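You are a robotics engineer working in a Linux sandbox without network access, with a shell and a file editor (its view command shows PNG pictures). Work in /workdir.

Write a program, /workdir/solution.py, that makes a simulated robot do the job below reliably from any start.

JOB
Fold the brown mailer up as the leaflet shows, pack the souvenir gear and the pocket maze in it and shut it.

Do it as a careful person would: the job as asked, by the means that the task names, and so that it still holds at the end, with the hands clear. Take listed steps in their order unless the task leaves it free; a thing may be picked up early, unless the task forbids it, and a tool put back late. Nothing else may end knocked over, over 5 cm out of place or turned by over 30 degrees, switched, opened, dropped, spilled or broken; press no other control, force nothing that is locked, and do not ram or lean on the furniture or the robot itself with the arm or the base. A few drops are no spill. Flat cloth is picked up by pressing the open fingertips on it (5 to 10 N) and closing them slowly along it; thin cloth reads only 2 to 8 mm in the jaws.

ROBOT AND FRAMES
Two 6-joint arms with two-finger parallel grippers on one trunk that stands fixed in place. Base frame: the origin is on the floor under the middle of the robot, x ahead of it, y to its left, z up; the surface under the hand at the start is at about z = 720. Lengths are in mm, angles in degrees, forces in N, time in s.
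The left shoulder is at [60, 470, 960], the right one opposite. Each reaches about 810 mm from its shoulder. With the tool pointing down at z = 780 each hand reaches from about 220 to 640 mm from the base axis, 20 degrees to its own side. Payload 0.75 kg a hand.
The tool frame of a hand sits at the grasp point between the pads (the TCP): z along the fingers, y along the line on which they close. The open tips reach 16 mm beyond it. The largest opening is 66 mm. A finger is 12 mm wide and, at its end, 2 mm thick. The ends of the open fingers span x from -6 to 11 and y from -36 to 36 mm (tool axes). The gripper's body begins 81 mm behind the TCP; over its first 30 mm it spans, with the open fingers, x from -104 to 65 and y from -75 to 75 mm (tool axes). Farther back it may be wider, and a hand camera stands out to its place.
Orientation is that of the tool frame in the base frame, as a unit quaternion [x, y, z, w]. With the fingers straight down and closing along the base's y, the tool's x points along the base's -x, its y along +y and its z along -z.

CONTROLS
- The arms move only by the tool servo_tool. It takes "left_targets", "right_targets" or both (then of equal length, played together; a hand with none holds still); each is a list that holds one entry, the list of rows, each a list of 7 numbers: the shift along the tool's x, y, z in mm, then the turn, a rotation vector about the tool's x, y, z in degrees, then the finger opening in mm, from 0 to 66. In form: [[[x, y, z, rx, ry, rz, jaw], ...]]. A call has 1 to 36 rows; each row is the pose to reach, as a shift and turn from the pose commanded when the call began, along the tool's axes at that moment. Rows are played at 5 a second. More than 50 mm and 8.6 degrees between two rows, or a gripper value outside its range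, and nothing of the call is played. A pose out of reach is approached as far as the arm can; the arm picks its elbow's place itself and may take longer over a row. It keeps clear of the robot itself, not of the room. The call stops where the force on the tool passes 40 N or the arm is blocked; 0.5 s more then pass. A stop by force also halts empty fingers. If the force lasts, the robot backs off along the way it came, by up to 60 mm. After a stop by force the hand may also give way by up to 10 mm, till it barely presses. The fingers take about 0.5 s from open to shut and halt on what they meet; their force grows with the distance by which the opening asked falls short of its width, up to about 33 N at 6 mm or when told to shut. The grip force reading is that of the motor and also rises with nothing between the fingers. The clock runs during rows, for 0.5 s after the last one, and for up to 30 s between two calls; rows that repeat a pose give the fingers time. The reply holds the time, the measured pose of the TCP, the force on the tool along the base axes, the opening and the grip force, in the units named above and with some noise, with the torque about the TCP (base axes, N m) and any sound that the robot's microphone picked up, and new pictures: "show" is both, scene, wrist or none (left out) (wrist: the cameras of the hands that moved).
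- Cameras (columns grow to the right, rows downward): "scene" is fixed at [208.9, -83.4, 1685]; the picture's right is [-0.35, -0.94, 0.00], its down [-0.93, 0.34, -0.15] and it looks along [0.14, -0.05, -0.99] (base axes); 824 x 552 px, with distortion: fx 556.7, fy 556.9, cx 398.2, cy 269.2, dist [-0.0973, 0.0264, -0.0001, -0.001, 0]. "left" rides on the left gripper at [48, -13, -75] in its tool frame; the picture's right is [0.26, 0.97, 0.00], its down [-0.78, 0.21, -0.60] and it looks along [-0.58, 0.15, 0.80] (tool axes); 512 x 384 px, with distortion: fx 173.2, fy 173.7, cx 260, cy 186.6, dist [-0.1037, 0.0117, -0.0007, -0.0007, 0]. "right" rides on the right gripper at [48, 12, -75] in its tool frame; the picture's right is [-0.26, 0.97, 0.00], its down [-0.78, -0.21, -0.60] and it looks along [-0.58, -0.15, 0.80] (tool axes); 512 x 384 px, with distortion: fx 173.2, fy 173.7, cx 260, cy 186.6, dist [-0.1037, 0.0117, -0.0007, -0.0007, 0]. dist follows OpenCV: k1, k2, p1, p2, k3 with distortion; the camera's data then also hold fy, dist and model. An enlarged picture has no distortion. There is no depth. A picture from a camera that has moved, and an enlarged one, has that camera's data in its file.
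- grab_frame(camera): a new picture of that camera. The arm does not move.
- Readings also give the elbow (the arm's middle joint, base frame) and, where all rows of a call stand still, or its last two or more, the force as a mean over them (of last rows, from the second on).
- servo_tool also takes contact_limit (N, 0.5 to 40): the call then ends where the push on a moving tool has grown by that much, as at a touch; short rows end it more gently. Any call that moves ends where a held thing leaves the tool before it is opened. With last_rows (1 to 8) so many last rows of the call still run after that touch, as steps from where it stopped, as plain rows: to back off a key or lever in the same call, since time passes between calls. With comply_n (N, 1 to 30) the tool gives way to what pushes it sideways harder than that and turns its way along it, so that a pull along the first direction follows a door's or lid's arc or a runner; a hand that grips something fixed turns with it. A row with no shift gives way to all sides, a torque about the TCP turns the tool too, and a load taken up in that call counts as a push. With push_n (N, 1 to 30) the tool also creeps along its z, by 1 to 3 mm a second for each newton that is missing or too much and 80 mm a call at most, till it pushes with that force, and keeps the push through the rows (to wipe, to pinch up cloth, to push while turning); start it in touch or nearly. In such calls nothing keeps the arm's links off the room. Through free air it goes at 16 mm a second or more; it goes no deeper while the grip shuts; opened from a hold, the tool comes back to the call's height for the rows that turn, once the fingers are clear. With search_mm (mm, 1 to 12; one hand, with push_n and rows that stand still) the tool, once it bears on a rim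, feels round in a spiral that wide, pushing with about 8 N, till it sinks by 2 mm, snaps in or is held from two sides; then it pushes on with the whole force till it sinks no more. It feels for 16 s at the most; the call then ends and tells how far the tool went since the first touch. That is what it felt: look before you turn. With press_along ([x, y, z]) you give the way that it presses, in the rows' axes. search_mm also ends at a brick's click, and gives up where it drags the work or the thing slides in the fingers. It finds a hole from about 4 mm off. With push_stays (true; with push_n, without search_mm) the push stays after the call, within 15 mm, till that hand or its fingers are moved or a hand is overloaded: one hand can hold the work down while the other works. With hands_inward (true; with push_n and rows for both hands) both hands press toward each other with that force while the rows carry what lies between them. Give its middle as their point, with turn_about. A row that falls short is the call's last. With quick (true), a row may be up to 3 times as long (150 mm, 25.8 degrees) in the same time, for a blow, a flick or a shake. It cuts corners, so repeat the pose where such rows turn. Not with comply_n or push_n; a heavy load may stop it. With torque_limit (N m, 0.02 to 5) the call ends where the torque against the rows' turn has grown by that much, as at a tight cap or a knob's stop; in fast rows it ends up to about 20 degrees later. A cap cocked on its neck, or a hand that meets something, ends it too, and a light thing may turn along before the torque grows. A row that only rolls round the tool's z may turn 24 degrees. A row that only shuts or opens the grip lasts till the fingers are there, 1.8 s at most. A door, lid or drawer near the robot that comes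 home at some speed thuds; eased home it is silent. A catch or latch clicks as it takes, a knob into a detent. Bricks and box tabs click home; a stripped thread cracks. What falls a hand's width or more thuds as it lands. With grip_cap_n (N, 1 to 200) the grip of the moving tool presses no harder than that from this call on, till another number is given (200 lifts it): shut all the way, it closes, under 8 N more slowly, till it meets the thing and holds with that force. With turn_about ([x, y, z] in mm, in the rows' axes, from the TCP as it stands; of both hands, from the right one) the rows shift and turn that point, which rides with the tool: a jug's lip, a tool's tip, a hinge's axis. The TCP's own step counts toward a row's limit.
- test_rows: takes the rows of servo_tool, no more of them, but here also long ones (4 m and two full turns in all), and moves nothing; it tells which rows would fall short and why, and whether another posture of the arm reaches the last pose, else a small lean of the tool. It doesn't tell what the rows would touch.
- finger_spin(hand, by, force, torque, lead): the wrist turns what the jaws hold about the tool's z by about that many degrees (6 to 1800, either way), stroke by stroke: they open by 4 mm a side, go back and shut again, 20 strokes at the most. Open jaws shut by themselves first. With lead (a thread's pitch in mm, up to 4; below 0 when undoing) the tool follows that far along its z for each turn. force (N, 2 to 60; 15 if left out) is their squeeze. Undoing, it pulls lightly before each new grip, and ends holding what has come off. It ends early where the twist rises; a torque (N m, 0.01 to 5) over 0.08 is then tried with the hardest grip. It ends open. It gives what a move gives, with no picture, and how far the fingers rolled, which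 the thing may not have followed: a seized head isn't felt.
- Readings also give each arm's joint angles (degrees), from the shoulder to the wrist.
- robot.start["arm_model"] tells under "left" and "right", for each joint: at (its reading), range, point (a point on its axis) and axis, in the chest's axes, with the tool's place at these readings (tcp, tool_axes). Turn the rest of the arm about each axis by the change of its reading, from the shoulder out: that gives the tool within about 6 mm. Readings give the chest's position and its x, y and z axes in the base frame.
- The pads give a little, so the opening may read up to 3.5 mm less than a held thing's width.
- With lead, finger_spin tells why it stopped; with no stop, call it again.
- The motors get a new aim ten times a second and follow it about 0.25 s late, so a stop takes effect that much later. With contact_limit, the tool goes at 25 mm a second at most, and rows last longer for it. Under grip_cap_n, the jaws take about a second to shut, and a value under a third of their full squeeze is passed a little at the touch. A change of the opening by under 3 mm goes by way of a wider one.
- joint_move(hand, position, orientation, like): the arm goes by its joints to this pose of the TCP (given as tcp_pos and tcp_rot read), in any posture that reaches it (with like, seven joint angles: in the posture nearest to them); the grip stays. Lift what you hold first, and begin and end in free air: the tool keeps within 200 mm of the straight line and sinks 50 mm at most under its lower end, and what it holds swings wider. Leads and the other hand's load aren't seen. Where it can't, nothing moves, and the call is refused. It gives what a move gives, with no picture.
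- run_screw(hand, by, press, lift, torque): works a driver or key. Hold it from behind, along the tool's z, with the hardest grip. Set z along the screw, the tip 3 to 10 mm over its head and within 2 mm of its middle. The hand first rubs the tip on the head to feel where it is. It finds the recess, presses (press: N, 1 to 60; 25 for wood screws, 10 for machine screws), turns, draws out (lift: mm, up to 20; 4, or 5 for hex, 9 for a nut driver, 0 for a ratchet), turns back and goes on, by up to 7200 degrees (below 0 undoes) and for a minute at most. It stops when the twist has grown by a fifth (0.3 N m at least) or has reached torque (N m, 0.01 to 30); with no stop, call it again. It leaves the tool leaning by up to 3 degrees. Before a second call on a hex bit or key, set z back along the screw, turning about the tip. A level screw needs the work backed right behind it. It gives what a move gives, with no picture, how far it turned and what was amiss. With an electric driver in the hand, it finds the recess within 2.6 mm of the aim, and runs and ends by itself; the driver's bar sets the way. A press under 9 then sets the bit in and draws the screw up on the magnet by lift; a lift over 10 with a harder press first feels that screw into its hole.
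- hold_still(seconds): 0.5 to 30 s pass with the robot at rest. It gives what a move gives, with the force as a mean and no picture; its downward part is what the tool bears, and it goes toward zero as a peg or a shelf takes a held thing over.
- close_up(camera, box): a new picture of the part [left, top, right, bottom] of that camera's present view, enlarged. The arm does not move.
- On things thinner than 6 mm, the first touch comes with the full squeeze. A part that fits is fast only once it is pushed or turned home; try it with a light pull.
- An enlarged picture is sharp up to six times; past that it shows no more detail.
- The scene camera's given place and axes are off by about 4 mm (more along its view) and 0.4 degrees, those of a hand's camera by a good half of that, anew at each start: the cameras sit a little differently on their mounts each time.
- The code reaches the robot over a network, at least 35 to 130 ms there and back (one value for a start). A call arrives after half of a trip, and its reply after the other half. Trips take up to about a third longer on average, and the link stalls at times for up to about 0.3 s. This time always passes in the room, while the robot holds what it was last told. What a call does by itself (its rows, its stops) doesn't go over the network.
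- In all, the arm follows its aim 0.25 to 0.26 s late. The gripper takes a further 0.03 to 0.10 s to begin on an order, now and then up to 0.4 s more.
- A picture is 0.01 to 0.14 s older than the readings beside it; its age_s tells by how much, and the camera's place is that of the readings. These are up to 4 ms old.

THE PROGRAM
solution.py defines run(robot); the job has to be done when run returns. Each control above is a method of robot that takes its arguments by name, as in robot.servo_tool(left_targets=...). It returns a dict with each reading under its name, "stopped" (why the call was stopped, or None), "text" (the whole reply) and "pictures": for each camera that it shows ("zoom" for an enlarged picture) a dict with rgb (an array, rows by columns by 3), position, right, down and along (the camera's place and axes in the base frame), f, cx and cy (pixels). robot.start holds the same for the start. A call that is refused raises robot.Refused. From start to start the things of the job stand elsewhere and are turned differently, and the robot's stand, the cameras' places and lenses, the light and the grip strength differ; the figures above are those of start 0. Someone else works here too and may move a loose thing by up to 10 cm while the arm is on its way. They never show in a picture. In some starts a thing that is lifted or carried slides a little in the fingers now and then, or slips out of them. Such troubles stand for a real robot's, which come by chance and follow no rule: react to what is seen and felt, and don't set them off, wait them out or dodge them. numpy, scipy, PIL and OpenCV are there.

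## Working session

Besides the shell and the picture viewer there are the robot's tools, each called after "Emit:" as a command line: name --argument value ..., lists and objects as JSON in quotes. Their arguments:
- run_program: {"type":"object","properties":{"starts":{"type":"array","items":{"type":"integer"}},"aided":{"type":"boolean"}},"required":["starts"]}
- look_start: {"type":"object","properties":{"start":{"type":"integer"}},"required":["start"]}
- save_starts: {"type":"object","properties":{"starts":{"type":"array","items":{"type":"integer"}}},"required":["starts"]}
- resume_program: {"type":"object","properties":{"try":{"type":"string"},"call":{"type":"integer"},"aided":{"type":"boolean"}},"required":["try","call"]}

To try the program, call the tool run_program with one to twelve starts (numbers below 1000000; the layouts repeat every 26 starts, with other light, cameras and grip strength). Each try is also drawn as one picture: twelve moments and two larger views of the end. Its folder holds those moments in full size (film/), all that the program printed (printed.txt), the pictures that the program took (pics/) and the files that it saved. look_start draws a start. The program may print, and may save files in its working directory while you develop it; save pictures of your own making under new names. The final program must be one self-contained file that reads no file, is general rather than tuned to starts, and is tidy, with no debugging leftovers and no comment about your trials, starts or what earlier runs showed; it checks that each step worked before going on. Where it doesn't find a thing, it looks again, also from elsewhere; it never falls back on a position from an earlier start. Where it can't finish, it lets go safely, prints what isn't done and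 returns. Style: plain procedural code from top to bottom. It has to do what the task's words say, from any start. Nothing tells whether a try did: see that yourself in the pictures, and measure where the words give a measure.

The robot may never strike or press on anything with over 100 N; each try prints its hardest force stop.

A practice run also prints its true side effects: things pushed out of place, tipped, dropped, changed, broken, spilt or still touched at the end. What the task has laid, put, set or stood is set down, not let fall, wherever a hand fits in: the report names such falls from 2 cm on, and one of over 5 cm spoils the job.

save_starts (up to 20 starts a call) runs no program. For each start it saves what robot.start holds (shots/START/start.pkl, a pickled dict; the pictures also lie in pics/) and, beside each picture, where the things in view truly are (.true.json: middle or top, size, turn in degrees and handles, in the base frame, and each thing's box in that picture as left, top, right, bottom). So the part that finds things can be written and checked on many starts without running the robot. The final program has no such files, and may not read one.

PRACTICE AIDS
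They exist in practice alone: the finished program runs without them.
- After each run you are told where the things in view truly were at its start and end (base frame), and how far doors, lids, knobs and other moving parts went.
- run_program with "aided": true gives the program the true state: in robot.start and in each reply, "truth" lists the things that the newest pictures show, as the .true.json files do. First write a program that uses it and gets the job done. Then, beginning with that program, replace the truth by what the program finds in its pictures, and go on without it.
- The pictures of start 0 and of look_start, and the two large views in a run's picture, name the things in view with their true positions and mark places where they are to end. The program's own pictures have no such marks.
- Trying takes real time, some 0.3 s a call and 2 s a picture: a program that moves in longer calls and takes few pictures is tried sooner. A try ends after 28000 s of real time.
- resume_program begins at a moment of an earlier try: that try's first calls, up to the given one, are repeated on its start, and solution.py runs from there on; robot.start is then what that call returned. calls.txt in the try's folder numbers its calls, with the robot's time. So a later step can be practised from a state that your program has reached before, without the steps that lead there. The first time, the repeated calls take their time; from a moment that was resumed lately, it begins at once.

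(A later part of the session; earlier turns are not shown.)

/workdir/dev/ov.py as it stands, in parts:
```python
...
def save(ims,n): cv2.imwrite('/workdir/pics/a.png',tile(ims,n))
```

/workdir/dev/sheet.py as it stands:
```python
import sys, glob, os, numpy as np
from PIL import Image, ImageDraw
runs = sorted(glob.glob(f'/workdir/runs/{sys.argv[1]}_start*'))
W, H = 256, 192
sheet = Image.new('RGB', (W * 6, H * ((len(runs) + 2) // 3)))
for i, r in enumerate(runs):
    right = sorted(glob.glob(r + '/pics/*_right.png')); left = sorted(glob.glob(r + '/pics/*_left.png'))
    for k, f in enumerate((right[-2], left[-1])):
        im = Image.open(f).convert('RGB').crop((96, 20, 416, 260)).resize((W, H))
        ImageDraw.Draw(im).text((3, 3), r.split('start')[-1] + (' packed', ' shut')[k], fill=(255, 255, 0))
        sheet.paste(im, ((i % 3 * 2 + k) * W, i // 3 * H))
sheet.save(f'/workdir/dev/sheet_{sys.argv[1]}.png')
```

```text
truly, at the end (base frame, mm): purple plug middle [350.0, 418.0, 728.0], turned -90.0 degrees; brown mailer left wall top middle [344.0, 119.0, 781.0], turned to 83.7 degrees (shut 90.0, open 0.0); brown mailer left outer wall middle [344.0, 122.0, 751.0], turned to 89.6 degrees (shut 90.0, open 0.0); brown mailer left inner wall middle [344.0, 115.0, 752.0], turned to 95.5 degrees (shut 90.0, open 0.0); brown mailer left lid wing middle [345.0, 110.0, 757.0], turned to 92.5 degrees (shut 90.0, open 0.0); purple lead middle [243.0, 455.0, 723.0]; purple plug middle [350.0, 492.0, 728.0], turned -90.0 degrees; brown mailer right wall top middle [349.0, -51.0, 781.0], turned to 83.4 degrees (shut 90.0, open 0.0); brown mailer lid middle [346.0, 34.0, 778.0], turned to 91.3 degrees (shut 90.0, open 0.0); brown mailer right outer wall middle [349.0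, -55.0, 751.0], turned to 89.6 degrees (shut 90.0, open 0.0); brown mailer right inner wall middle [348.0, -47.0, 752.0], turned to 95.9 degrees (shut 90.0, open 0.0); brown mailer front wall middle [293.0, 32.0, 751.0], turned to 89.0 degrees (shut 90.0, open 0.0); brown mailer tuck flap middle [296.0, 33.0, 750.0], turned to 88.3 degrees (shut 90.0, open 0.0); blue plug middle [350.0, 553.0, 728.0], turned -90.0 degrees; brown mailer back wall middle [398.0, 35.0, 751.0], turned to 91.3 degrees (shut 90.0, open 0.0); mailer leaflet middle [687.0, -80.0, 853.0], turned -90.0 degrees
truly, parts that move: brown mailer left outer wall turns from 90 (shut) to 0 (open) degrees: -0 at the start, -0.2 to 90.5 on the way, 89.6 at the end; brown mailer left back ear turns from 90 (shut) to 0 (open) degrees: 0 at the start, -17.5 to 134.9 on the way, 89.5 at the end; brown mailer left wall top turns from 90 (shut) to 0 (open) degrees: 0 at the start, -1.1 to 94.6 on the way, 83.7 at the end; brown mailer back wall turns from 90 (shut) to 0 (open) degrees: -0 at the start, -0.1 to 143.5 on the way, 91.3 at the end; brown mailer left front ear turns from 90 (shut) to 0 (open) degrees: -0 at the start, -18.7 to 142 on the way, 89.4 at the end; brown mailer left inner wall turns from 90 (shut) to 0 (open) degrees: 0 at the start, 0 to 100.6 on the way, 95.5 at the end; brown mailer front wall turns from 90 (shut) to 0 (open) degrees: 0 at the start, 0 to 143.2 on the way, 89 at the end; brown mailer left lid wing turns from 90 (shut) to 0 (open) degrees: 0 at the start, 0 to 157.5 on the way, 92.5 at the end
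The step broke off: stopped in row 8 (right hand): the force on the tool passed its limit at 40 N (the readings are from after the stop); the commanded pose is now the measured one
Done.

start 157: the program ran to its end; ended at 1276 s after 634 calls; force stops 0; side effects: none; picture: runs/085_start157/film.png
truly, at the start (base frame, mm): brown mailer middle [387.0, 223.0, 721.0], turned -64.0 degrees; souvenir gear middle [458.0, -71.0, 728.0], turned -57.0 degrees; brown mailer inside top [391.0, 225.0, 723.0], turned -64.0 degrees; pocket maze middle [569.0, 41.0, 728.0], turned 149.0 degrees; brown mailer left outer wall middle [336.0, 329.0, 721.0], turned to -0.0 degrees (shut 90.0, open 0.0); brown mailer left back ear middle [413.0, 355.0, 721.0], turned to 0.0 degrees (shut 90.0, open 0.0); brown mailer left wall top middle [322.0, 359.0, 721.0], turned to 0.0 degrees (shut 90.0, open 0.0); brown mailer back wall middle [462.0, 258.0, 721.0], turned to -0.0 degrees (shut 90.0, open 0.0); brown mailer left inner wall middle [308.0, 388.0, 721.0], turned to 0.0 degrees (shut 90.0, open 0.0); brown mailer left front ear middle [268.0, 285.0, 721.0], turned to -0.0 degrees (shut 90.0, open 0.0); brown mailer left lid wing middle [492.0, 382.0, 721.0], turned to 0.0 degrees (shut 90.0, open 0.0); brown mailer front wall middle [314.0, 188.0, 721.0], turned to 0.0 degrees (shut 90.0, open 0.0); brown mailer lid middle [534.0, 293.0, 721.0], turned to -0.0 degrees (shut 90.0, open 0.0); brown mailer right back ear middle [507.0, 161.0, 721.0], turned to 0.0 degrees (shut 90.0, open 0.0); brown mailer right outer wall middle [439.0, 117.0, 721.0], turned to -0.0 degrees (shut 90.0, open 0.0); brown mailer right lid wing middle [577.0, 205.0,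 721.0], turned to 0.0 degrees (shut 90.0, open 0.0)
truly, at the end (base frame, mm): brown mailer left wall top middle [335.0, 128.0, 781.0], turned to 81.5 degrees (shut 90.0, open 0.0); brown mailer left outer wall middle [335.0, 131.0, 751.0], turned to 89.6 degrees (shut 90.0, open 0.0); brown mailer left inner wall middle [335.0, 124.0, 753.0], turned to 97.7 degrees (shut 90.0, open 0.0); brown mailer left lid wing middle [336.0, 118.0, 757.0], turned to 92.9 degrees (shut 90.0, open 0.0); brown mailer right wall top middle [347.0, -42.0, 781.0], turned to 82.4 degrees (shut 90.0, open 0.0); brown mailer lid middle [341.0, 43.0, 778.0], turned to 91.3 degrees (shut 90.0, open 0.0); brown mailer right outer wall middle [347.0, -46.0, 751.0], turned to 89.6 degrees (shut 90.0, open 0.0); brown mailer right inner wall middle [347.0, -39.0, 752.0], turned to 96.8 degrees (shut 90.0, open 0.0); brown mailer front wall middle [288.0, 39.0, 751.0], turned to 89.0 degrees (shut 90.0, open 0.0); brown mailer tuck flap middle [291.0, 39.0, 750.0], turned to 88.3 degrees (shut 90.0, open 0.0); brown mailer back wall middle [393.0, 46.0, 751.0], turned to 91.3 degrees (shut 90.0, open 0.0); purple plug middle [450.0, 618.0, 728.0], turned -90.0 degrees; purple lead middle [343.0, 655.0, 723.0]
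truly, parts that move: brown mailer left outer wall turns from 90 (shut) to 0 (open) degrees: -0 at the start, -0.2 to 90.5 on the way, 89.6 at the end; brown mailer left back ear turns from 90 (shut) to 0 (open) degrees: 0 at the start, -17.6 to 138.1 on the way, 89.5 at the end; brown mailer left wall top turns from 90 (shut) to 0 (open) degrees: 0 at the start, 0 to 92.4 on the way, 81.5 at the end; brown mailer back wall turns from 90 (shut) to 0 (open) degrees: -0 at the start, -0.1 to 143.3 on the way, 91.3 at the end; brown mailer left inner wall turns from 90 (shut) to 0 (open) degrees: 0 at the start, -0.1 to 109.4 on the way, 97.7 at the end; brown mailer left front ear turns from 90 (shut) to 0 (open) degrees: -0 at the start, -13.3 to 142.5 on the way, 89.5 at the end; brown mailer left lid wing turns from 90 (shut) to 0 (open) degrees: 0 at the start, 0 to 158.1 on the way, 92.9 at the end; brown mailer front wall turns from 90 (shut) to 0 (open) degrees: 0 at the start, 0 to 141.2 on the way, 89 at the end
Done.

start 158: the program ran to its end; ended at 1275 s after 614 calls; force stops 0; side effects: none; picture: runs/085_start158/film.png
truly, at the start (base frame, mm): brown mailer middle [335.0, 81.0, 721.0], turned -109.0 degrees; souvenir gear middle [293.0, -111.0, 731.0], turned -66.0 degrees; brown mailer inside top [339.0, 79.0, 723.0], turned -109.0 degrees; pocket maze middle [559.0, -127.0, 728.0], turned -70.0 degrees; brown mailer left outer wall middle [374.0, 192.0, 721.0], turned to 0.0 degrees (shut 90.0, open 0.0); brown mailer left back ear middle [447.0, 157.0, 721.0], turned to 0.0 degrees (shut 90.0, open 0.0); brown mailer left wall top middle [384.0, 223.0, 721.0], turned to 0.0 degrees (shut 90.0, open 0.0); brown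 mailer back wall middle [413.0, 54.0, 721.0], turned to -0.0 degrees (shut 90.0, open 0.0); brown mailer left inner wall middle [395.0, 254.0, 721.0], turned to 0.0 degrees (shut 90.0, open 0.0); brown mailer left front ear middle [294.0, 209.0, 721.0], turned to -0.0 degrees (shut 90.0, open 0.0); brown mailer left lid wing middle [521.0, 121.0, 721.0], turned to 0.0 degrees (shut 90.0, open 0.0); brown mailer front wall middle [258.0, 107.0, 722.0], turned to -0.0 degrees (shut 90.0, open 0.0); brown mailer right lid wing middle [458.0, -65.0, 721.0], turned to 0.0 degrees (shut 90.0, open 0.0); brown mailer lid middle [489.0, 28.0, 721.0], turned to -0.0 degrees (shut 90.0, open 0.0); brown mailer right back ear middle [377.0, -48.0, 721.0], turned to -0.0 degrees (shut 90.0, open 0.0); brown mailer right inner wall middle [276.0, -93.0, 721.0], turned to 0.0 degrees (shut 90.0, open 0.0)
truly, at the end (base frame, mm): brown mailer left wall top middle [334.0, 120.0, 781.0], turned to 82.9 degrees (shut 90.0, open 0.0); brown mailer left outer wall middle [334.0, 124.0, 751.0], turned to 89.6 degrees (shut 90.0, open 0.0); brown mailer left inner wall middle [334.0, 117.0, 752.0], turned to 96.3 degrees (shut 90.0, open 0.0); brown mailer left lid wing middle [336.0, 111.0, 757.0], turned to 93.8 degrees (shut 90.0, open 0.0); brown mailer right wall top middle [349.0, -49.0, 781.0], turned to 81.5 degrees (shut 90.0, open 0.0); brown mailer lid middle [342.0, 36.0, 778.0], turned to 91.3 degrees (shut 90.0, open 0.0); brown mailer right outer wall middle [350.0, -53.0, 751.0], turned to 89.6 degrees (shut 90.0, open 0.0); brown mailer right inner wall middle [349.0, -46.0, 753.0], turned to 97.8 degrees (shut 90.0, open 0.0); brown mailer back wall middle [393.0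, 40.0, 751.0], turned to 91.3 degrees (shut 90.0, open 0.0); brown mailer tuck flap middle [292.0, 31.0, 750.0], turned to 88.2 degrees (shut 90.0, open 0.0); brown mailer front wall middle [289.0, 31.0, 751.0], turned to 89.0 degrees (shut 90.0, open 0.0); mailer leaflet middle [742.0, 231.0, 853.0], turned -95.0 degrees
truly, parts that move: brown mailer left outer wall turns from 90 (shut) to 0 (open) degrees: 0 at the start, -0.2 to 90.5 on the way, 89.6 at the end; brown mailer left back ear turns from 90 (shut) to 0 (open) degrees: 0 at the start, -15.4 to 136.1 on the way, 89.5 at the end; brown mailer left wall top turns from 90 (shut) to 0 (open) degrees: 0 at the start, 0 to 92.7 on the way, 82.9 at the end; brown mailer back wall turns from 90 (shut) to 0 (open) degrees: -0 at the start, -0.1 to 142.8 on the way, 91.3 at the end; brown mailer left inner wall turns from 90 (shut) to 0 (open) degrees: 0 at the start, -0.1 to 108.2 on the way, 96.3 at the end; brown mailer left front ear turns from 90 (shut) to 0 (open) degrees: -0 at the start, -13.8 to 138.4 on the way, 89.4 at the end; brown mailer left lid wing turns from 90 (shut) to 0 (open) degrees: 0 at the start, 0 to 159.6 on the way, 93.8 at the end; brown mailer front wall turns from 90 (shut) to 0 (open) degrees: -0 at the start, -0 to 141.5 on the way, 89 at the end
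Done.

start 159: the program ran to its end; ended at 1200 s after 588 calls; force stops 0; side effects: none; picture: runs/085_start159/film.png
truly, at the start (base frame, mm): brown mailer middle [299.0, 157.0, 721.0], turned -68.0 degrees; souvenir gear middle [404.0, -101.0, 728.0], turned 23.0 degrees; brown mailer inside top [303.0, 158.0, 723.0], turned -68.0 degrees; pocket maze middle [526.0, -84.0, 728.0], turned 65.0 degrees; brown mailer back wall middle [376.0, 188.0, 721.0], turned to -0.0 degrees (shut 90.0, open 0.0); brown mailer left back ear middle [333.0, 287.0, 721.0], turned to 0.0 degrees (shut 90.0, open 0.0); brown mailer lid middle [450.0, 218.0, 721.0], turned to -0.0 degrees (shut 90.0, open 0.0); brown mailer left lid wing middle [413.0, 309.0, 721.0], turned to 0.0 degrees (shut 90.0, open 0.0); brown mailer left outer wall middle [255.0, 266.0, 721.0], turned to -0.0 degrees (shut 90.0, open 0.0); brown mailer right back ear middle [415.0, 87.0, 721.0], turned to 0.0 degrees (shut 90.0, open 0.0); brown mailer left wall top middle [243.0, 297.0, 721.0], turned to 0.0 degrees (shut 90.0, open 0.0); brown mailer right lid wing middle [487.0, 127.0, 721.0], turned to 0.0 degrees (shut 90.0, open 0.0); brown mailer front wall middle [224.0, 126.0, 721.0], turned to 0.0 degrees (shut 90.0, open 0.0); brown mailer tuck flap middle [521.0, 247.0, 721.0], turned to -0.0 degrees (shut 90.0, open 0.0); brown mailer right outer wall middle [344.0, 48.0, 721.0], turned to -0.0 degrees (shut 90.0, open 0.0); brown mailer left inner wall middle [231.0, 327.0, 721.0], turned to 0.0 degrees (shut 90.0, open 0.0)
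truly, at the end (base frame, mm): brown mailer left wall top middle [338.0, 125.0, 781.0], turned to 82.5 degrees (shut 90.0, open 0.0); brown mailer left outer wall middle [338.0, 128.0, 751.0], turned to 89.6 degrees (shut 90.0, open 0.0); brown mailer left inner wall middle [338.0, 121.0, 752.0], turned to 96.7 degrees (shut 90.0, open 0.0); brown mailer left lid wing middle [340.0, 115.0, 757.0], turned to 93.0 degrees (shut 90.0, open 0.0); brown mailer right wall top middle [346.0, -45.0, 781.0], turned to 81.9 degrees (shut 90.0, open 0.0); brown mailer lid middle [342.0, 40.0, 778.0], turned to 91.3 degrees (shut 90.0, open 0.0); brown mailer right outer wall middle [346.0, -49.0, 751.0], turned to 89.6 degrees (shut 90.0, open 0.0); brown mailer right inner wall middle [346.0, -42.0, 752.0], turned to 97.3 degrees (shut 90.0, open 0.0); brown mailer front wall middle [289.0, 37.0, 751.0], turned to 89.0 degrees (shut 90.0, open 0.0); brown mailer tuck flap middle [292.0, 37.0, 750.0], turned to 88.3 degrees (shut 90.0, open 0.0); brown mailer back wall middle [394.0, 42.0, 751.0], turned to 91.3 degrees (shut 90.0, open 0.0); purple plug middle [400.0, 568.0, 728.0], turned -90.0 degrees; purple lead middle [293.0, 605.0, 723.0]
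truly, parts that move: brown mailer back wall turns from 90 (shut) to 0 (open) degrees: -0 at the start, -0.1 to 143 on the way, 91.3 at the end; brown mailer left back ear turns from 90 (shut) to 0 (open) degrees: 0 at the start, -16.3 to 137.6 on the way, 89.5 at the end; brown mailer lid turns from 90 (shut) to 0 (open) degrees: -0 at the start, -2.9 to 91.3 on the way, 91.3 at the end; brown mailer left lid wing turns from 90 (shut) to 0 (open) degrees: 0 at the start, 0 to 158.4 on the way, 93 at the end; brown mailer left outer wall turns from 90 (shut) to 0 (open) degrees: -0 at the start, -0.2 to 90.5 on the way, 89.6 at the end; brown mailer right back ear turns from 90 (shut) to 0 (open) degrees: 0 at the start, -19.1 to 135.9 on the way, 89.5 at the end; brown mailer left wall top turns from 90 (shut) to 0 (open) degrees: 0 at the start, 0 to 91.9 on the way, 82.5 at the end; brown mailer right lid wing turns from 90 (shut) to 0 (open) degrees: 0 at the start, -0.8 to 156.8 on the way, 91.9 at the end
Done.
```

```bash
cd /workdir && python dev/sheet.py 085; for s in 156 159; do ls runs/085_start$s/pics | grep png | sed 's/.png//;s/_left/L/;s/_right/R/' | tr '\n' ' '; echo; done; cmp solution.py dev_bak8/final_v3.py && echo same
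```

```text
000L 000R 000_scene 005L 007L 010L 013L 016L 018L 022R 025R 027R 030R 032R 035R 042_scene 043_scene 045L 072L 077R 092R 094R 108R 113L 137L 141L 160L 163L 183L 203L 209R 233R 236R 253R 259L 276L 279L 296L 303L 319L 339L 341L 363L 365R 387R 391R 398L 411L 419L 427R 439R 441R 466R 474R 482R 490L 508L 516L 526R 528R 543R 545R 547R 559R 561R 575R 577R 579L 585R 597R 614R 618R 624L 641L 643L 650L 652L 671L 680L 
000L 000R 000_scene 005L 007L 010L 012L 015L 017L 021R 024R 026R 029R 031R 034R 041_scene 043R 047_scene 049R 062R 064R 076R 081L 106L 110L 127L 130L 147L 168L 174R 190R 196L 211L 214L 233L 236L 252L 260L 277L 297L 299L 322L 324R 346R 350R 357L 370L 378L 386R 398R 400R 425R 433R 442R 449L 467L 475L 485R 488R 500R 502R 504R 517R 519R 533R 535R 537L 544R 555R 572R 576R 583L 599L 601L 609L 611L 629L 639L 
same
```

View /workdir/dev/sheet_085.png

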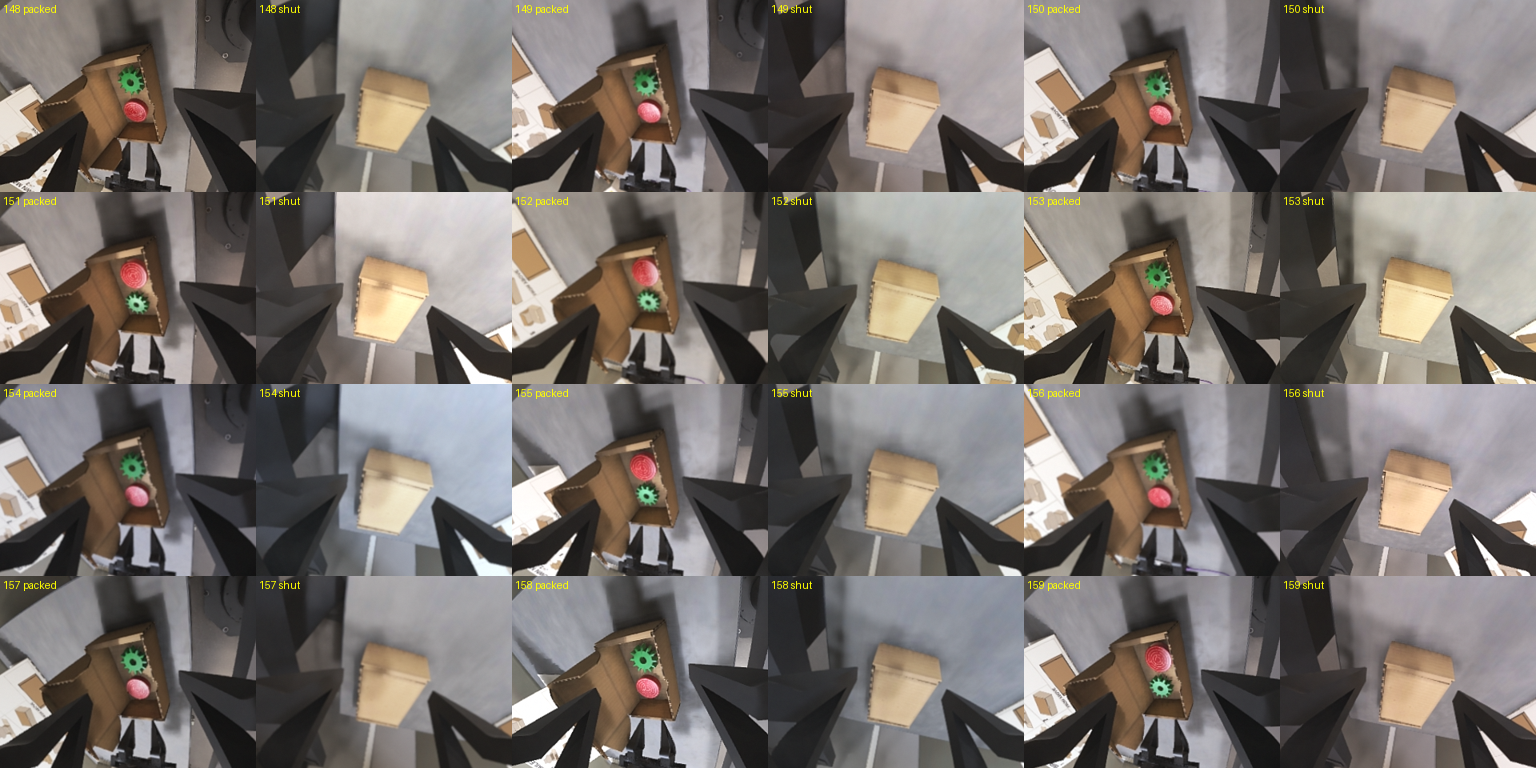

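Emit:
run_program --starts '[160,161]'

```text
start 160: the program ran to its end; ended at 1300 s after 625 calls; force stops 0; side effects: none; picture: runs/086_start160/film.png
truly, at the start (base frame, mm): brown mailer middle [325.0, -11.0, 721.0], turned -58.0 degrees; souvenir gear middle [286.0, -186.0, 730.0], turned 99.0 degrees; brown mailer inside top [328.0, -8.0, 723.0], turned -58.0 degrees; pocket maze middle [531.0, -117.0, 728.0], turned -58.0 degrees; brown mailer right inner wall middle [423.0, -165.0, 721.0], turned to 0.0 degrees (shut 90.0, open 0.0); brown mailer right front ear middle [315.0, -145.0, 721.0], turned to -0.0 degrees (shut 90.0, open 0.0); brown mailer right wall top middle [406.0, -138.0, 721.0], turned to 0.0 degrees (shut 90.0, open 0.0); brown mailer left back ear middle [335.0, 124.0, 721.0], turned to 0.0 degrees (shut 90.0, open 0.0); brown mailer right outer wall middle [388.0, -110.0, 721.0], turned to -0.0 degrees (shut 90.0, open 0.0); brown mailer back wall middle [394.0, 33.0, 721.0], turned to -0.0 degrees (shut 90.0, open 0.0); brown mailer left outer wall middle [262.0, 89.0, 721.0], turned to -0.0 degrees (shut 90.0, open 0.0); brown mailer left lid wing middle [410.0, 160.0, 721.0], turned to 0.0 degrees (shut 90.0, open 0.0); brown mailer left wall top middle [244.0, 117.0, 721.0], turned to 0.0 degrees (shut 90.0, open 0.0); brown mailer lid middle [462.0, 77.0, 721.0], turned to -0.0 degrees (shut 90.0, open 0.0); brown mailer left inner wall middle [227.0, 144.0, 721.0], turned to 0.0 degrees (shut 90.0, open 0.0); brown mailer right back ear middle [451.0, -58.0, 721.0], turned to 0.0 degrees (shut 90.0, open 0.0)
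truly, at the end (base frame, mm): brown mailer left wall top middle [339.0, 119.0, 781.0], turned to 82.6 degrees (shut 90.0, open 0.0); brown mailer left outer wall middle [339.0, 123.0, 751.0], turned to 89.6 degrees (shut 90.0, open 0.0); brown mailer left inner wall middle [339.0, 116.0, 752.0], turned to 96.6 degrees (shut 90.0, open 0.0); brown mailer left lid wing middle [341.0, 110.0, 757.0], turned to 93.2 degrees (shut 90.0, open 0.0); brown mailer right wall top middle [346.0, -51.0, 781.0], turned to 82.4 degrees (shut 90.0, open 0.0); brown mailer lid middle [343.0, 34.0, 778.0], turned to 91.3 degrees (shut 90.0, open 0.0); purple plug middle [400.0, 518.0, 728.0], turned -90.0 degrees; brown mailer right outer wall middle [347.0, -54.0, 751.0], turned to 89.6 degrees (shut 90.0, open 0.0); brown mailer right inner wall middle [346.0, -47.0, 752.0], turned to 96.8 degrees (shut 90.0, open 0.0); brown mailer front wall middle [290.0, 32.0, 751.0], turned to 89.0 degrees (shut 90.0, open 0.0); brown mailer tuck flap middle [293.0, 32.0, 750.0], turned to 88.2 degrees (shut 90.0, open 0.0); brown mailer back wall middle [395.0, 36.0, 751.0], turned to 91.3 degrees (shut 90.0, open 0.0); purple lead middle [293.0, 555.0, 723.0]; purple plug middle [400.0, 592.0, 728.0], turned -90.0 degrees; blue plug middle [400.0, 653.0, 728.0], turned -90.0 degrees
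truly, parts that move: brown mailer right inner wall turns from 90 (shut) to 0 (open) degrees: 0 at the start, 0 to 108.8 on the way, 96.8 at the end; brown mailer right front ear turns from 90 (shut) to 0 (open) degrees: -0 at the start, -11.2 to 142.3 on the way, 89.5 at the end; brown mailer right wall top turns from 90 (shut) to 0 (open) degrees: 0 at the start, -1.4 to 82.4 on the way, 82.4 at the end; brown mailer left back ear turns from 90 (shut) to 0 (open) degrees: 0 at the start, -18.2 to 135.3 on the way, 89.5 at the end; brown mailer right outer wall turns from 90 (shut) to 0 (open) degrees: -0 at the start, -0.2 to 90.5 on the way, 89.6 at the end; brown mailer back wall turns from 90 (shut) to 0 (open) degrees: -0 at the start, -0.1 to 143.6 on the way, 91.3 at the end; brown mailer left outer wall turns from 90 (shut) to 0 (open) degrees: -0 at the start, -0.2 to 90.5 on the way, 89.6 at the end; brown mailer left lid wing turns from 90 (shut) to 0 (open) degrees: 0 at the start, 0 to 158.1 on the way, 93.2 at the end
Done.

start 161: the program ran to its end; ended at 1204 s after 596 calls; force stops 0; side effects: none; picture: runs/086_start161/film.png
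truly, at the start (base frame, mm): brown mailer middle [289.0, 23.0, 721.0], turned -113.0 degrees; souvenir gear middle [323.0, -282.0, 728.0], turned 63.0 degrees; brown mailer inside top [293.0, 21.0, 723.0], turned -113.0 degrees; pocket maze middle [437.0, -141.0, 731.0], turned 165.0 degrees; brown mailer back wall middle [365.0, -9.0, 721.0], turned to -0.0 degrees (shut 90.0, open 0.0); brown mailer left back ear middle [405.0, 91.0, 721.0], turned to 0.0 degrees (shut 90.0, open 0.0); brown mailer left outer wall middle [334.0, 132.0, 721.0], turned to -0.0 degrees (shut 90.0, open 0.0); brown mailer left wall top middle [347.0, 162.0, 721.0], turned to -0.0 degrees (shut 90.0, open 0.0); brown mailer lid middle [439.0, -40.0, 721.0], turned to -0.0 degrees (shut 90.0, open 0.0); brown mailer left lid wing middle [477.0, 51.0, 721.0], turned to 0.0 degrees (shut 90.0, open 0.0); brown mailer front wall middle [214.0, 54.0, 721.0], turned to -0.0 degrees (shut 90.0, open 0.0); brown mailer left front ear middle [256.0, 153.0, 721.0], turned to -0.0 degrees (shut 90.0, open 0.0); brown mailer left inner wall middle [359.0, 192.0, 721.0], turned to -0.0 degrees (shut 90.0, open 0.0); brown mailer right back ear middle [322.0, -108.0, 721.0], turned to 0.0 degrees (shut 90.0, open 0.0); brown mailer right outer wall middle [244.0, -86.0, 721.0], turned to 0.0 degrees (shut 90.0, open 0.0); brown mailer right lid wing middle [402.0, -131.0, 721.0], turned to -0.0 degrees (shut 90.0, open 0.0)
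truly, at the end (base frame, mm): brown mailer middle [343.0, 34.0, 721.0], turned -86.0 degrees; brown mailer left wall top middle [337.0, 119.0, 781.0], turned to 83.1 degrees (shut 90.0, open 0.0); brown mailer left outer wall middle [336.0, 122.0, 751.0], turned to 89.6 degrees (shut 90.0, open 0.0); brown mailer left inner wall middle [337.0, 115.0, 752.0], turned to 96.2 degrees (shut 90.0, open 0.0); brown mailer left lid wing middle [338.0, 110.0, 758.0], turned to 91.3 degrees (shut 90.0, open 0.0); purple plug middle [400.0, 468.0, 728.0], turned -90.0 degrees; purple lead middle [293.0, 505.0, 723.0]; brown mailer right wall top middle [350.0, -51.0, 780.0], turned to 93.8 degrees (shut 90.0, open 0.0); brown mailer lid middle [343.0, 34.0, 779.0], turned to 90.3 degrees (shut 90.0, open 0.0); brown mailer right outer wall middle [350.0, -55.0, 751.0], turned to 89.5 degrees (shut 90.0, open 0.0); brown mailer right inner wall middle [349.0, -48.0, 751.0], turned to 85.5 degrees (shut 90.0, open 0.0); brown mailer tuck flap middle [293.0, 30.0, 752.0], turned to 89.3 degrees (shut 90.0, open 0.0); brown mailer right lid wing middle [348.0, -29.0, 763.0], turned to 130.9 degrees (shut 90.0, open 0.0); brown mailer front wall middle [290.0, 29.0, 751.0], turned to 89.0 degrees (shut 90.0, open 0.0); brown mailer back wall middle [395.0, 38.0, 751.0], turned to 91.3 degrees (shut 90.0, open 0.0); purple plug middle [400.0, 542.0, 728.0], turned -90.0 degrees
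truly, parts that move: brown mailer back wall turns from 90 (shut) to 0 (open) degrees: -0 at the start, -0 to 143.4 on the way, 91.3 at the end; brown mailer left back ear turns from 90 (shut) to 0 (open) degrees: 0 at the start, -17.4 to 137 on the way, 89.5 at the end; brown mailer left outer wall turns from 90 (shut) to 0 (open) degrees: -0 at the start, -0.2 to 90.5 on the way, 89.6 at the end; brown mailer left wall top turns from 90 (shut) to 0 (open) degrees: -0 at the start, -0 to 93.4 on the way, 83.1 at the end; brown mailer lid turns from 90 (shut) to 0 (open) degrees: -0 at the start, -2.6 to 91.3 on the way, 90.3 at the end; brown mailer left lid wing turns from 90 (shut) to 0 (open) degrees: 0 at the start, 0 to 156.6 on the way, 91.3 at the end; brown mailer front wall turns from 90 (shut) to 0 (open) degrees: -0 at the start, -0 to 142.4 on the way, 89 at the end; brown mailer left front ear turns from 90 (shut) to 0 (open) degrees: -0 at the start, -16.5 to 140.1 on the way, 89.4 at the end
Done.
```

```bash
cd /workdir; ls runs/086_start161/pics | grep png | sed 's/.png//;s/_left/L/;s/_right/R/' | tr '\n' ' '; echo; sed -n 1566,1784p solution.py
```

```text
000L 000R 000_scene 005L 007L 010L 012L 015L 017L 021R 024R 026R 029R 031R 034R 041_scene 043R 045R 049_scene 051R 057L 083L 088R 092_scene 094R 096R 099R 101R 103R 117R 120R 132R 138L 157L 161L 179L 200L 205R 224R 230L 248L 251L 269L 277L 291L 311L 313L 335L 337R 359R 363R 371L 382L 391L 398R 408R 410R 434R 442R 451R 458L 476L 484L 495R 497R 510R 512R 514R 526R 528R 540R 542R 544L 551R 562R 579R 583R 591L 607L 609L 617L 619L 637L 647L 
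# ---------------------------------------------------------------- the lid

SPRUNG = [{"back": 91, "lid": 54, "tuck": 54}, {"back": 91, "lid": 22, "tuck": 69}]


def on_wall(h):
    """The pose with both open fingertips on the outer edge of a side wall, farther back on it if the box is near the robot."""
    T = at(h, [87.5, -5, 63], lean(40, 4, 90))
    return pose(S["box"][:3, 1] * np.clip(22 - off_platform(h, T, 46), 0, 28)) @ T


def shove_back():
    """Slides a box that has given way back to its place, with a hand on each side wall."""
    for h in HANDS:
        press(h, on_wall(h), 12, 46, 2)
    for h in HANDS:
        S["load"][h] = (S["load"][h][0] + 4 * unit(PACK_PLACE[:3, 3] - S["box"][:3, 3]), TIP)
    play({h: [box @ inv(S["box"]) @ S["aim"][h] for box in glide(PACK_PLACE)[1:]] for h in HANDS})
    for h in HANDS:
        bear(h, 0)
    for h in HANDS:
        unpress(h)
    S["box"] = PACK_PLACE


def hold_wall(h):
    """Has this hand lean on the outer edge of its side wall with both open fingertips."""
    if S["holder"] != (h, "side"):
        release()
        survey(h, {"back": 3})
        distance, angle = gap(S["box"], PACK_PLACE)
        if distance > 25 or angle > 12:
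            shove_back()
            survey(h, {"back": 3})
        press(h, on_wall(h), 22, 46, 2)
        S["holder"] = (h, "side")


def on_lid(part, angle):
    return placed(part, {**S["folds"], part: angle})


def lead_tuck(far, last, reach, tilt, jaw):
    """Takes the tuck flap by its side and leads the back wall, the lid and the flap to the far angles, then to the last.

    True if the fingers had the flap at the far angles.
    """
    def keys(first, second):
        steps = np.linspace(first, second, int(np.abs(np.subtract(first, second)).max() / 5) + 2)
        frames = [placed("tuck", dict(zip(parts, angles))) for angles in steps]
        return [at(h, apply(F, [52, 213 + reach, CARD / 2]), F[:3, :3] @ rx(-90) @ lean(tilt, 0, 90)) for F in frames]

    h, parts = "right", ("back", "lid", "tuck")
    way = keys([fold(part) for part in parts], far)
    swing(h, lifted(way[0], 0, 90), jaw=jaw)
    move(h, lifted(way[0], 0, 40))
    learn(h)
    move(h, way[0], step=15)
    grip(h, 0)
    play({h: way})
    call("hold_still", seconds=3)
    held = 1.2 < width(h) < 8 and gap(tool(h), way[-1])[0] < 8
    play({h: keys(far, last)})
    grip(h, 24)
    move(h, lifted(S["aim"][h], 0, 100))
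    return held


def fold_tuck():
    hold_wall("left")
    survey("right", {"back": 3})
    if lead_tuck((fold("back"), 0, 125), (fold("back"), 0, 71), 28, 75, 50):
        S["folds"]["tuck"] = 69


def open_lid():
    """Bends a lid that has sprung up back to upright, for a new attempt."""
    hold_wall("left")
    survey("right", {"back": 3, "lid": 8, "tuck": 8}, SPRUNG)
    lead_tuck((83, -20, 70), (83, 0.2 * fold("lid"), 62), 41, 84 + fold("lid") / 6, 24)


def lid_open():
    survey("right", {"back": 4, "lid": 8, "tuck": 8}, [{"back": 84, "lid": 8, "tuck": 62}, {}])
    return fold("lid") < 20


def turn_wing(h):
    """Takes a wing from above and turns it as far as the tuck flap allows."""
    def key(angle):
        F = on_lid("right wing", angle)
        return at(h, apply(F, [112, 176, CARD / 2]), F[:3, :3] @ axes([-sin(30), -cos(30), 0], [0, 0, 1]))

    first = fold(f"{h} wing")
    swing(h, lifted(key(first), 0, 70), jaw=44)
    move(h, key(first), step=15)
    learn(h)
    grip(h, 0)
    play({h: [key(a) for a in np.r_[first:72:4, 72]]}, rest=5)
    play({h: [key(a) for a in range(66, 41, -6)]})
    grip(h, 20)
    move(h, lifted(S["aim"][h], 0, 70))
    S["folds"][f"{h} wing"] = 36


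def squeeze_wing(h):
    """Leads a wing round with the front finger and squeezes it toward the lid, far enough for it to spring back to square."""
    def fork(angle, jaw):
        F = on_lid("lid", fold("lid"))
        place = apply(F, [77 + 37 * cos(angle), 170, CARD / 2 + 37 * sin(angle) + 6 * max(cos(angle), 0)])
        return at(h, place, F[:3, :3] @ rx(-90) @ lean(68, 0, -90), (2.5, jaw / 2, 16))

    swing(h, lifted(fork(5, 52), 0, 80), jaw=52)
    move(h, fork(5, 52), step=20)
    learn(h)
    play({h: [fork(a, 52) for a in range(12, 101, 4)]})
    angles, jaws = (104, 108, 112, 118, 126, 134, 142, 149, 157), (48, 44, 40, 37, 33.5, 30, 26.5, 23, 18.5)
    play({h: [fork(a, jaw) for a, jaw in zip(angles, jaws)]}, {h: jaws}, rest=2)
    call("hold_still", seconds=5)
    play({h: [fork(a, jaw) for a, jaw in zip(angles[::-1], jaws[::-1])]}, {h: jaws[::-1]})
    move(h, [fork(80, 48), lifted(fork(80, 48), 0, 80)], step=10)


def fold_wing(h):
    name = f"{h} wing"
    hold_wall(OTHER[h])
    survey(h, {"back": 3})
    if fold(name) < 30:
        turn_wing(h)
    squeeze_wing(h)
    S["folds"][name] = 90


def wing_square(h):
    view = survey(h, {"back": 3}, posts=(((85, -80, 170), lean(5, 25, -90)), *POSTS))
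    note_unfolded(view, f"{h} wing", (10, 36, 55))
    return fold(f"{h} wing") > 70


def on_shutting(part, slope, tuck, r):
    """The place on the outside of the lid or the tuck flap, this far from its crease, with the lid sloping up by this angle."""
    return apply(placed(part, {"back": 91, "lid": 89 - slope, "tuck": tuck}), [15, PANELS[part][2] + r, 0])


def astride(h, slope, r, tuck=None, reach=35):
    """The pose with the rear fingertip on the lid, and the opening; with an angle for the tuck flap, the front one is on that."""
    rear = on_shutting("lid", slope, 0, r)
    span = np.array([0, -66.0, 0]) if tuck is None else on_shutting("tuck", slope, tuck, reach) - rear
    jaw = np.linalg.norm(span)
    return at(h, rear, rx(np.degrees(np.arctan2(-span[2], -span[1]))) @ lean(8, 0, -90), (6, -jaw / 2, 16)), jaw


def lead_lid(h, stations):
    """Moves astride the lid through these stations. False if something holds the hand back."""
    poses, jaws = zip(*(astride(h, *station) for station in stations))
    play({h: poses}, {h: jaws}, rest=1)
    return gap(tool(h), poses[-1])[0] < 9


def lower_lid(h, last):
    """Brings the lid down to this slope, at which the wings are between the side walls. False if it is held back."""
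    hold_wall(OTHER[h])
    survey(h, {"back": 3})
    first = max(180 - fold("back") - fold("lid"), last)
    swing(h, lifted(astride(h, first + 12, 86)[0], 60), jaw=66)
    move(h, astride(h, first + 12, 86)[0], step=15)
    learn(h)
    return lead_lid(h, [(slope, 86) for slope in np.r_[first + 6:last + 1:-2.5, last]])


def leave_lid(h):
    """Lets the lid spring back under the fingertip and lifts the hand off."""
    lean_on(h, 0)
    lead_lid(h, [(slope, 86) for slope in range(46, 67, 5)])
    move(h, lifted(S["aim"][h], 50))


def crease_lid():
    """Bends the lid forward once, which takes the most force and shows whether the wings go in."""
    if not lower_lid("left", 37):
        S["folds"].update({f"{h} wing": 60 for h in HANDS})
    leave_lid("left")


def tuck_in(high):
    """Bends the tuck flap in with the lid at this slope, and lowers the lid so that the flap goes in behind the front wall."""
    h = "left"
    bend = [(high, 82), (high, 78), (high, 74), (high, 68, 62), *((high, 65, tuck) for tuck in (70, 79, 88, 96, 104, 111, 118))]
    enter = [*((slope, 65, 118) for slope in range(high - 2, 35, -2)), (34, 65, 118, 34), (32, 65, 118, 32), (30, 65, 118, 31),
             (28, 65, 118, 30), (25, 65, 116, 28), (22, 65, 113, 26), (19, 65, 109, 23), (16, 65, 105, 19), (13, 65, 100, 15)]
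    lower = [(12, 65, 85, 14), (12, 65, 60, 14), *((slope, 67) for slope in range(11, -3, -2))]
    if not lower_lid(h, high + 1):
        leave_lid(h)
        return
    for newtons, stations in ((2, bend), (6, enter), (6, lower)):
        lean_on(h, newtons)
        if not lead_lid(h, stations):
            break
    call("hold_still", seconds=5)
    bear(h, 0)
    move(h, lifted(S["aim"][h], TABLE + 200 - S["aim"][h][2, 3]), jaw=66, step=12)


def press_lid():
    press("left", at("left", [15, -25, 59], lean(8, 0, -90)), 12)
    call("hold_still", seconds=5)
    unpress("left")


def lid_angle():
    """Looks from the side how far the lid is down, with no hand on the box."""
    release()
    rest("right")
    view = survey("left", {"lid": 4}, [{"back": 91, "lid": lid, "tuck": 88} for lid in (90, 75)] + SPRUNG)
    if fold("lid") > 66:
        note_unfolded(view, "lid", (25, 54))
    return fold("lid")
```

View /workdir/runs/086_start161/film.png

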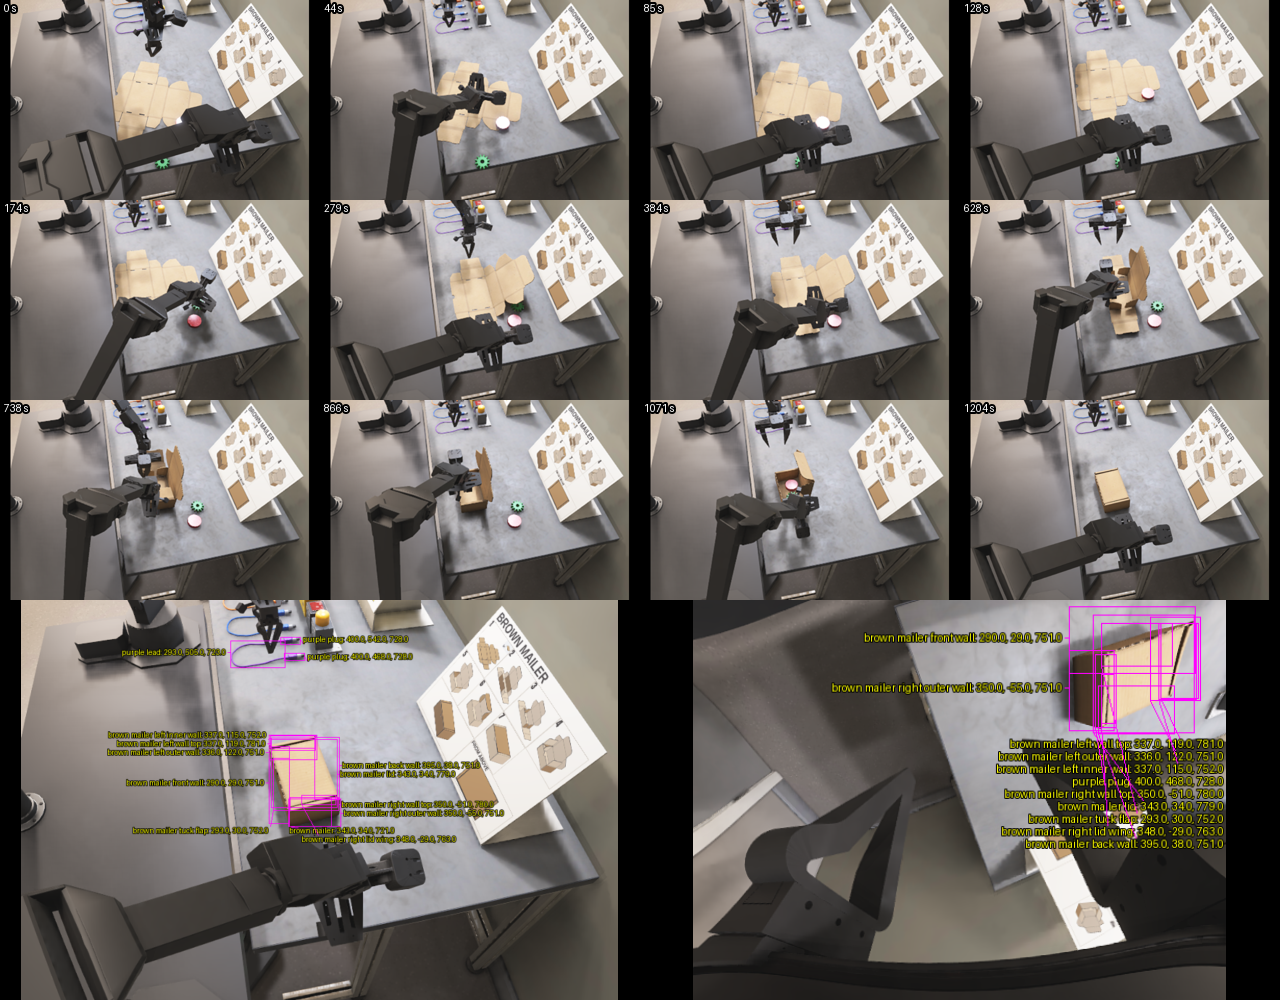

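```bash
cd /workdir && python -c "
from PIL import Image, ImageDraw
n=['497_right','510_right','512_right','526_right','540_right','542_right','551_right','579_right','583_right','591_left','617_left','637_left']
s=Image.new('RGB',(2048,1152))
for i,k in enumerate(n):
    im=Image.open(f'runs/086_start161/pics/{k}.png').convert('RGB'); ImageDraw.Draw(im).text((4,4),k,fill='yellow'); s.paste(im,(512*(i%4),384*(i//4)))
s.save('dev/odd161.png')"; sed -n 1506,1565p solution.py
```

```text
# ---------------------------------------------------------------- packing

PACK_PLACE = pose([338, 40, TABLE], rz(-90))
BEDS = ((-34, 10, 12, 8), (33, -4, -7, -3))


def slide_box():
    """Moves the box by its front wall to where it is packed and shut."""
    pinch("right")
    rest("left")
    bear("right", 4)
    play({"right": [box @ inv(S["box"]) @ S["aim"]["right"] for box in glide(PACK_PLACE)[1:]]})
    S["box"] = PACK_PLACE
    release()


def packed(name):
    return (np.abs(apply(inv(S["box"]), [*S["items"][name], TABLE])[:2]) < [70, 42]).all()


def look_inside(h, name):
    """Notes the thing's place if the hand's camera shows it on the box's floor."""
    view = snapshot(h)
    floor = apply(S["box"], block((-78, 78), (-50, 50), (14, 14), step=2))
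    hit = sample(view[name].astype(np.float32), project(view, view["C"], floor[None]))[0] > 0.5
    if hit.sum() > 120:
        S["items"][name] = floor[hit].mean(0)[:2]
    return hit.sum() > 120


def pack(name):
    """Fetches a thing from the outer parking place, round the wing, and sets it down on the box's floor."""
    h, pitch = "right", 15
    carry(name, PARKING[1])
    if not pick(h, name, S["box"][:3, :3] @ lean(0, pitch, 180)):
        return
    taken = [apply(inv(S["box"]), [*S["items"][other], TABLE])[0] for other in ITEMS if packed(other)]
    u, v, out, yaw = BEDS[bool(taken and taken[0] < 0)]
    T = at(h, [u, v, CARD + 8 + 4 * sin(pitch) + 26 * abs(sin(out))], rz(yaw) @ lean(out, pitch, 180))
    way = [at(h, [*place, 82], lean(0, pitch, 180)) for place in ((188, 140), (188, 30), (150, v))]
    move(h, [*way, lifted(T, 72)], step=25)
    if holds(h):
        move(h, lifted(T, 26), step=15)
        learn(h)
        move(h, T, step=5, rest=1)
    if holds(h):
        grip(h, width(h) + 8)
    move(h, lifted(S["aim"][h], max(0, TABLE + 135 - S["aim"][h][2, 3]), 20), step=15)
    grip(h, 66)
    look_inside(h, name)


def lies_inside(name):
    """Looks whether a thing lies in the box, and if not, where it is."""
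    survey("right", {"back": 3})
    if not packed(name) and not look_inside("right", name):
        find_item(name)
    return packed(name)
```

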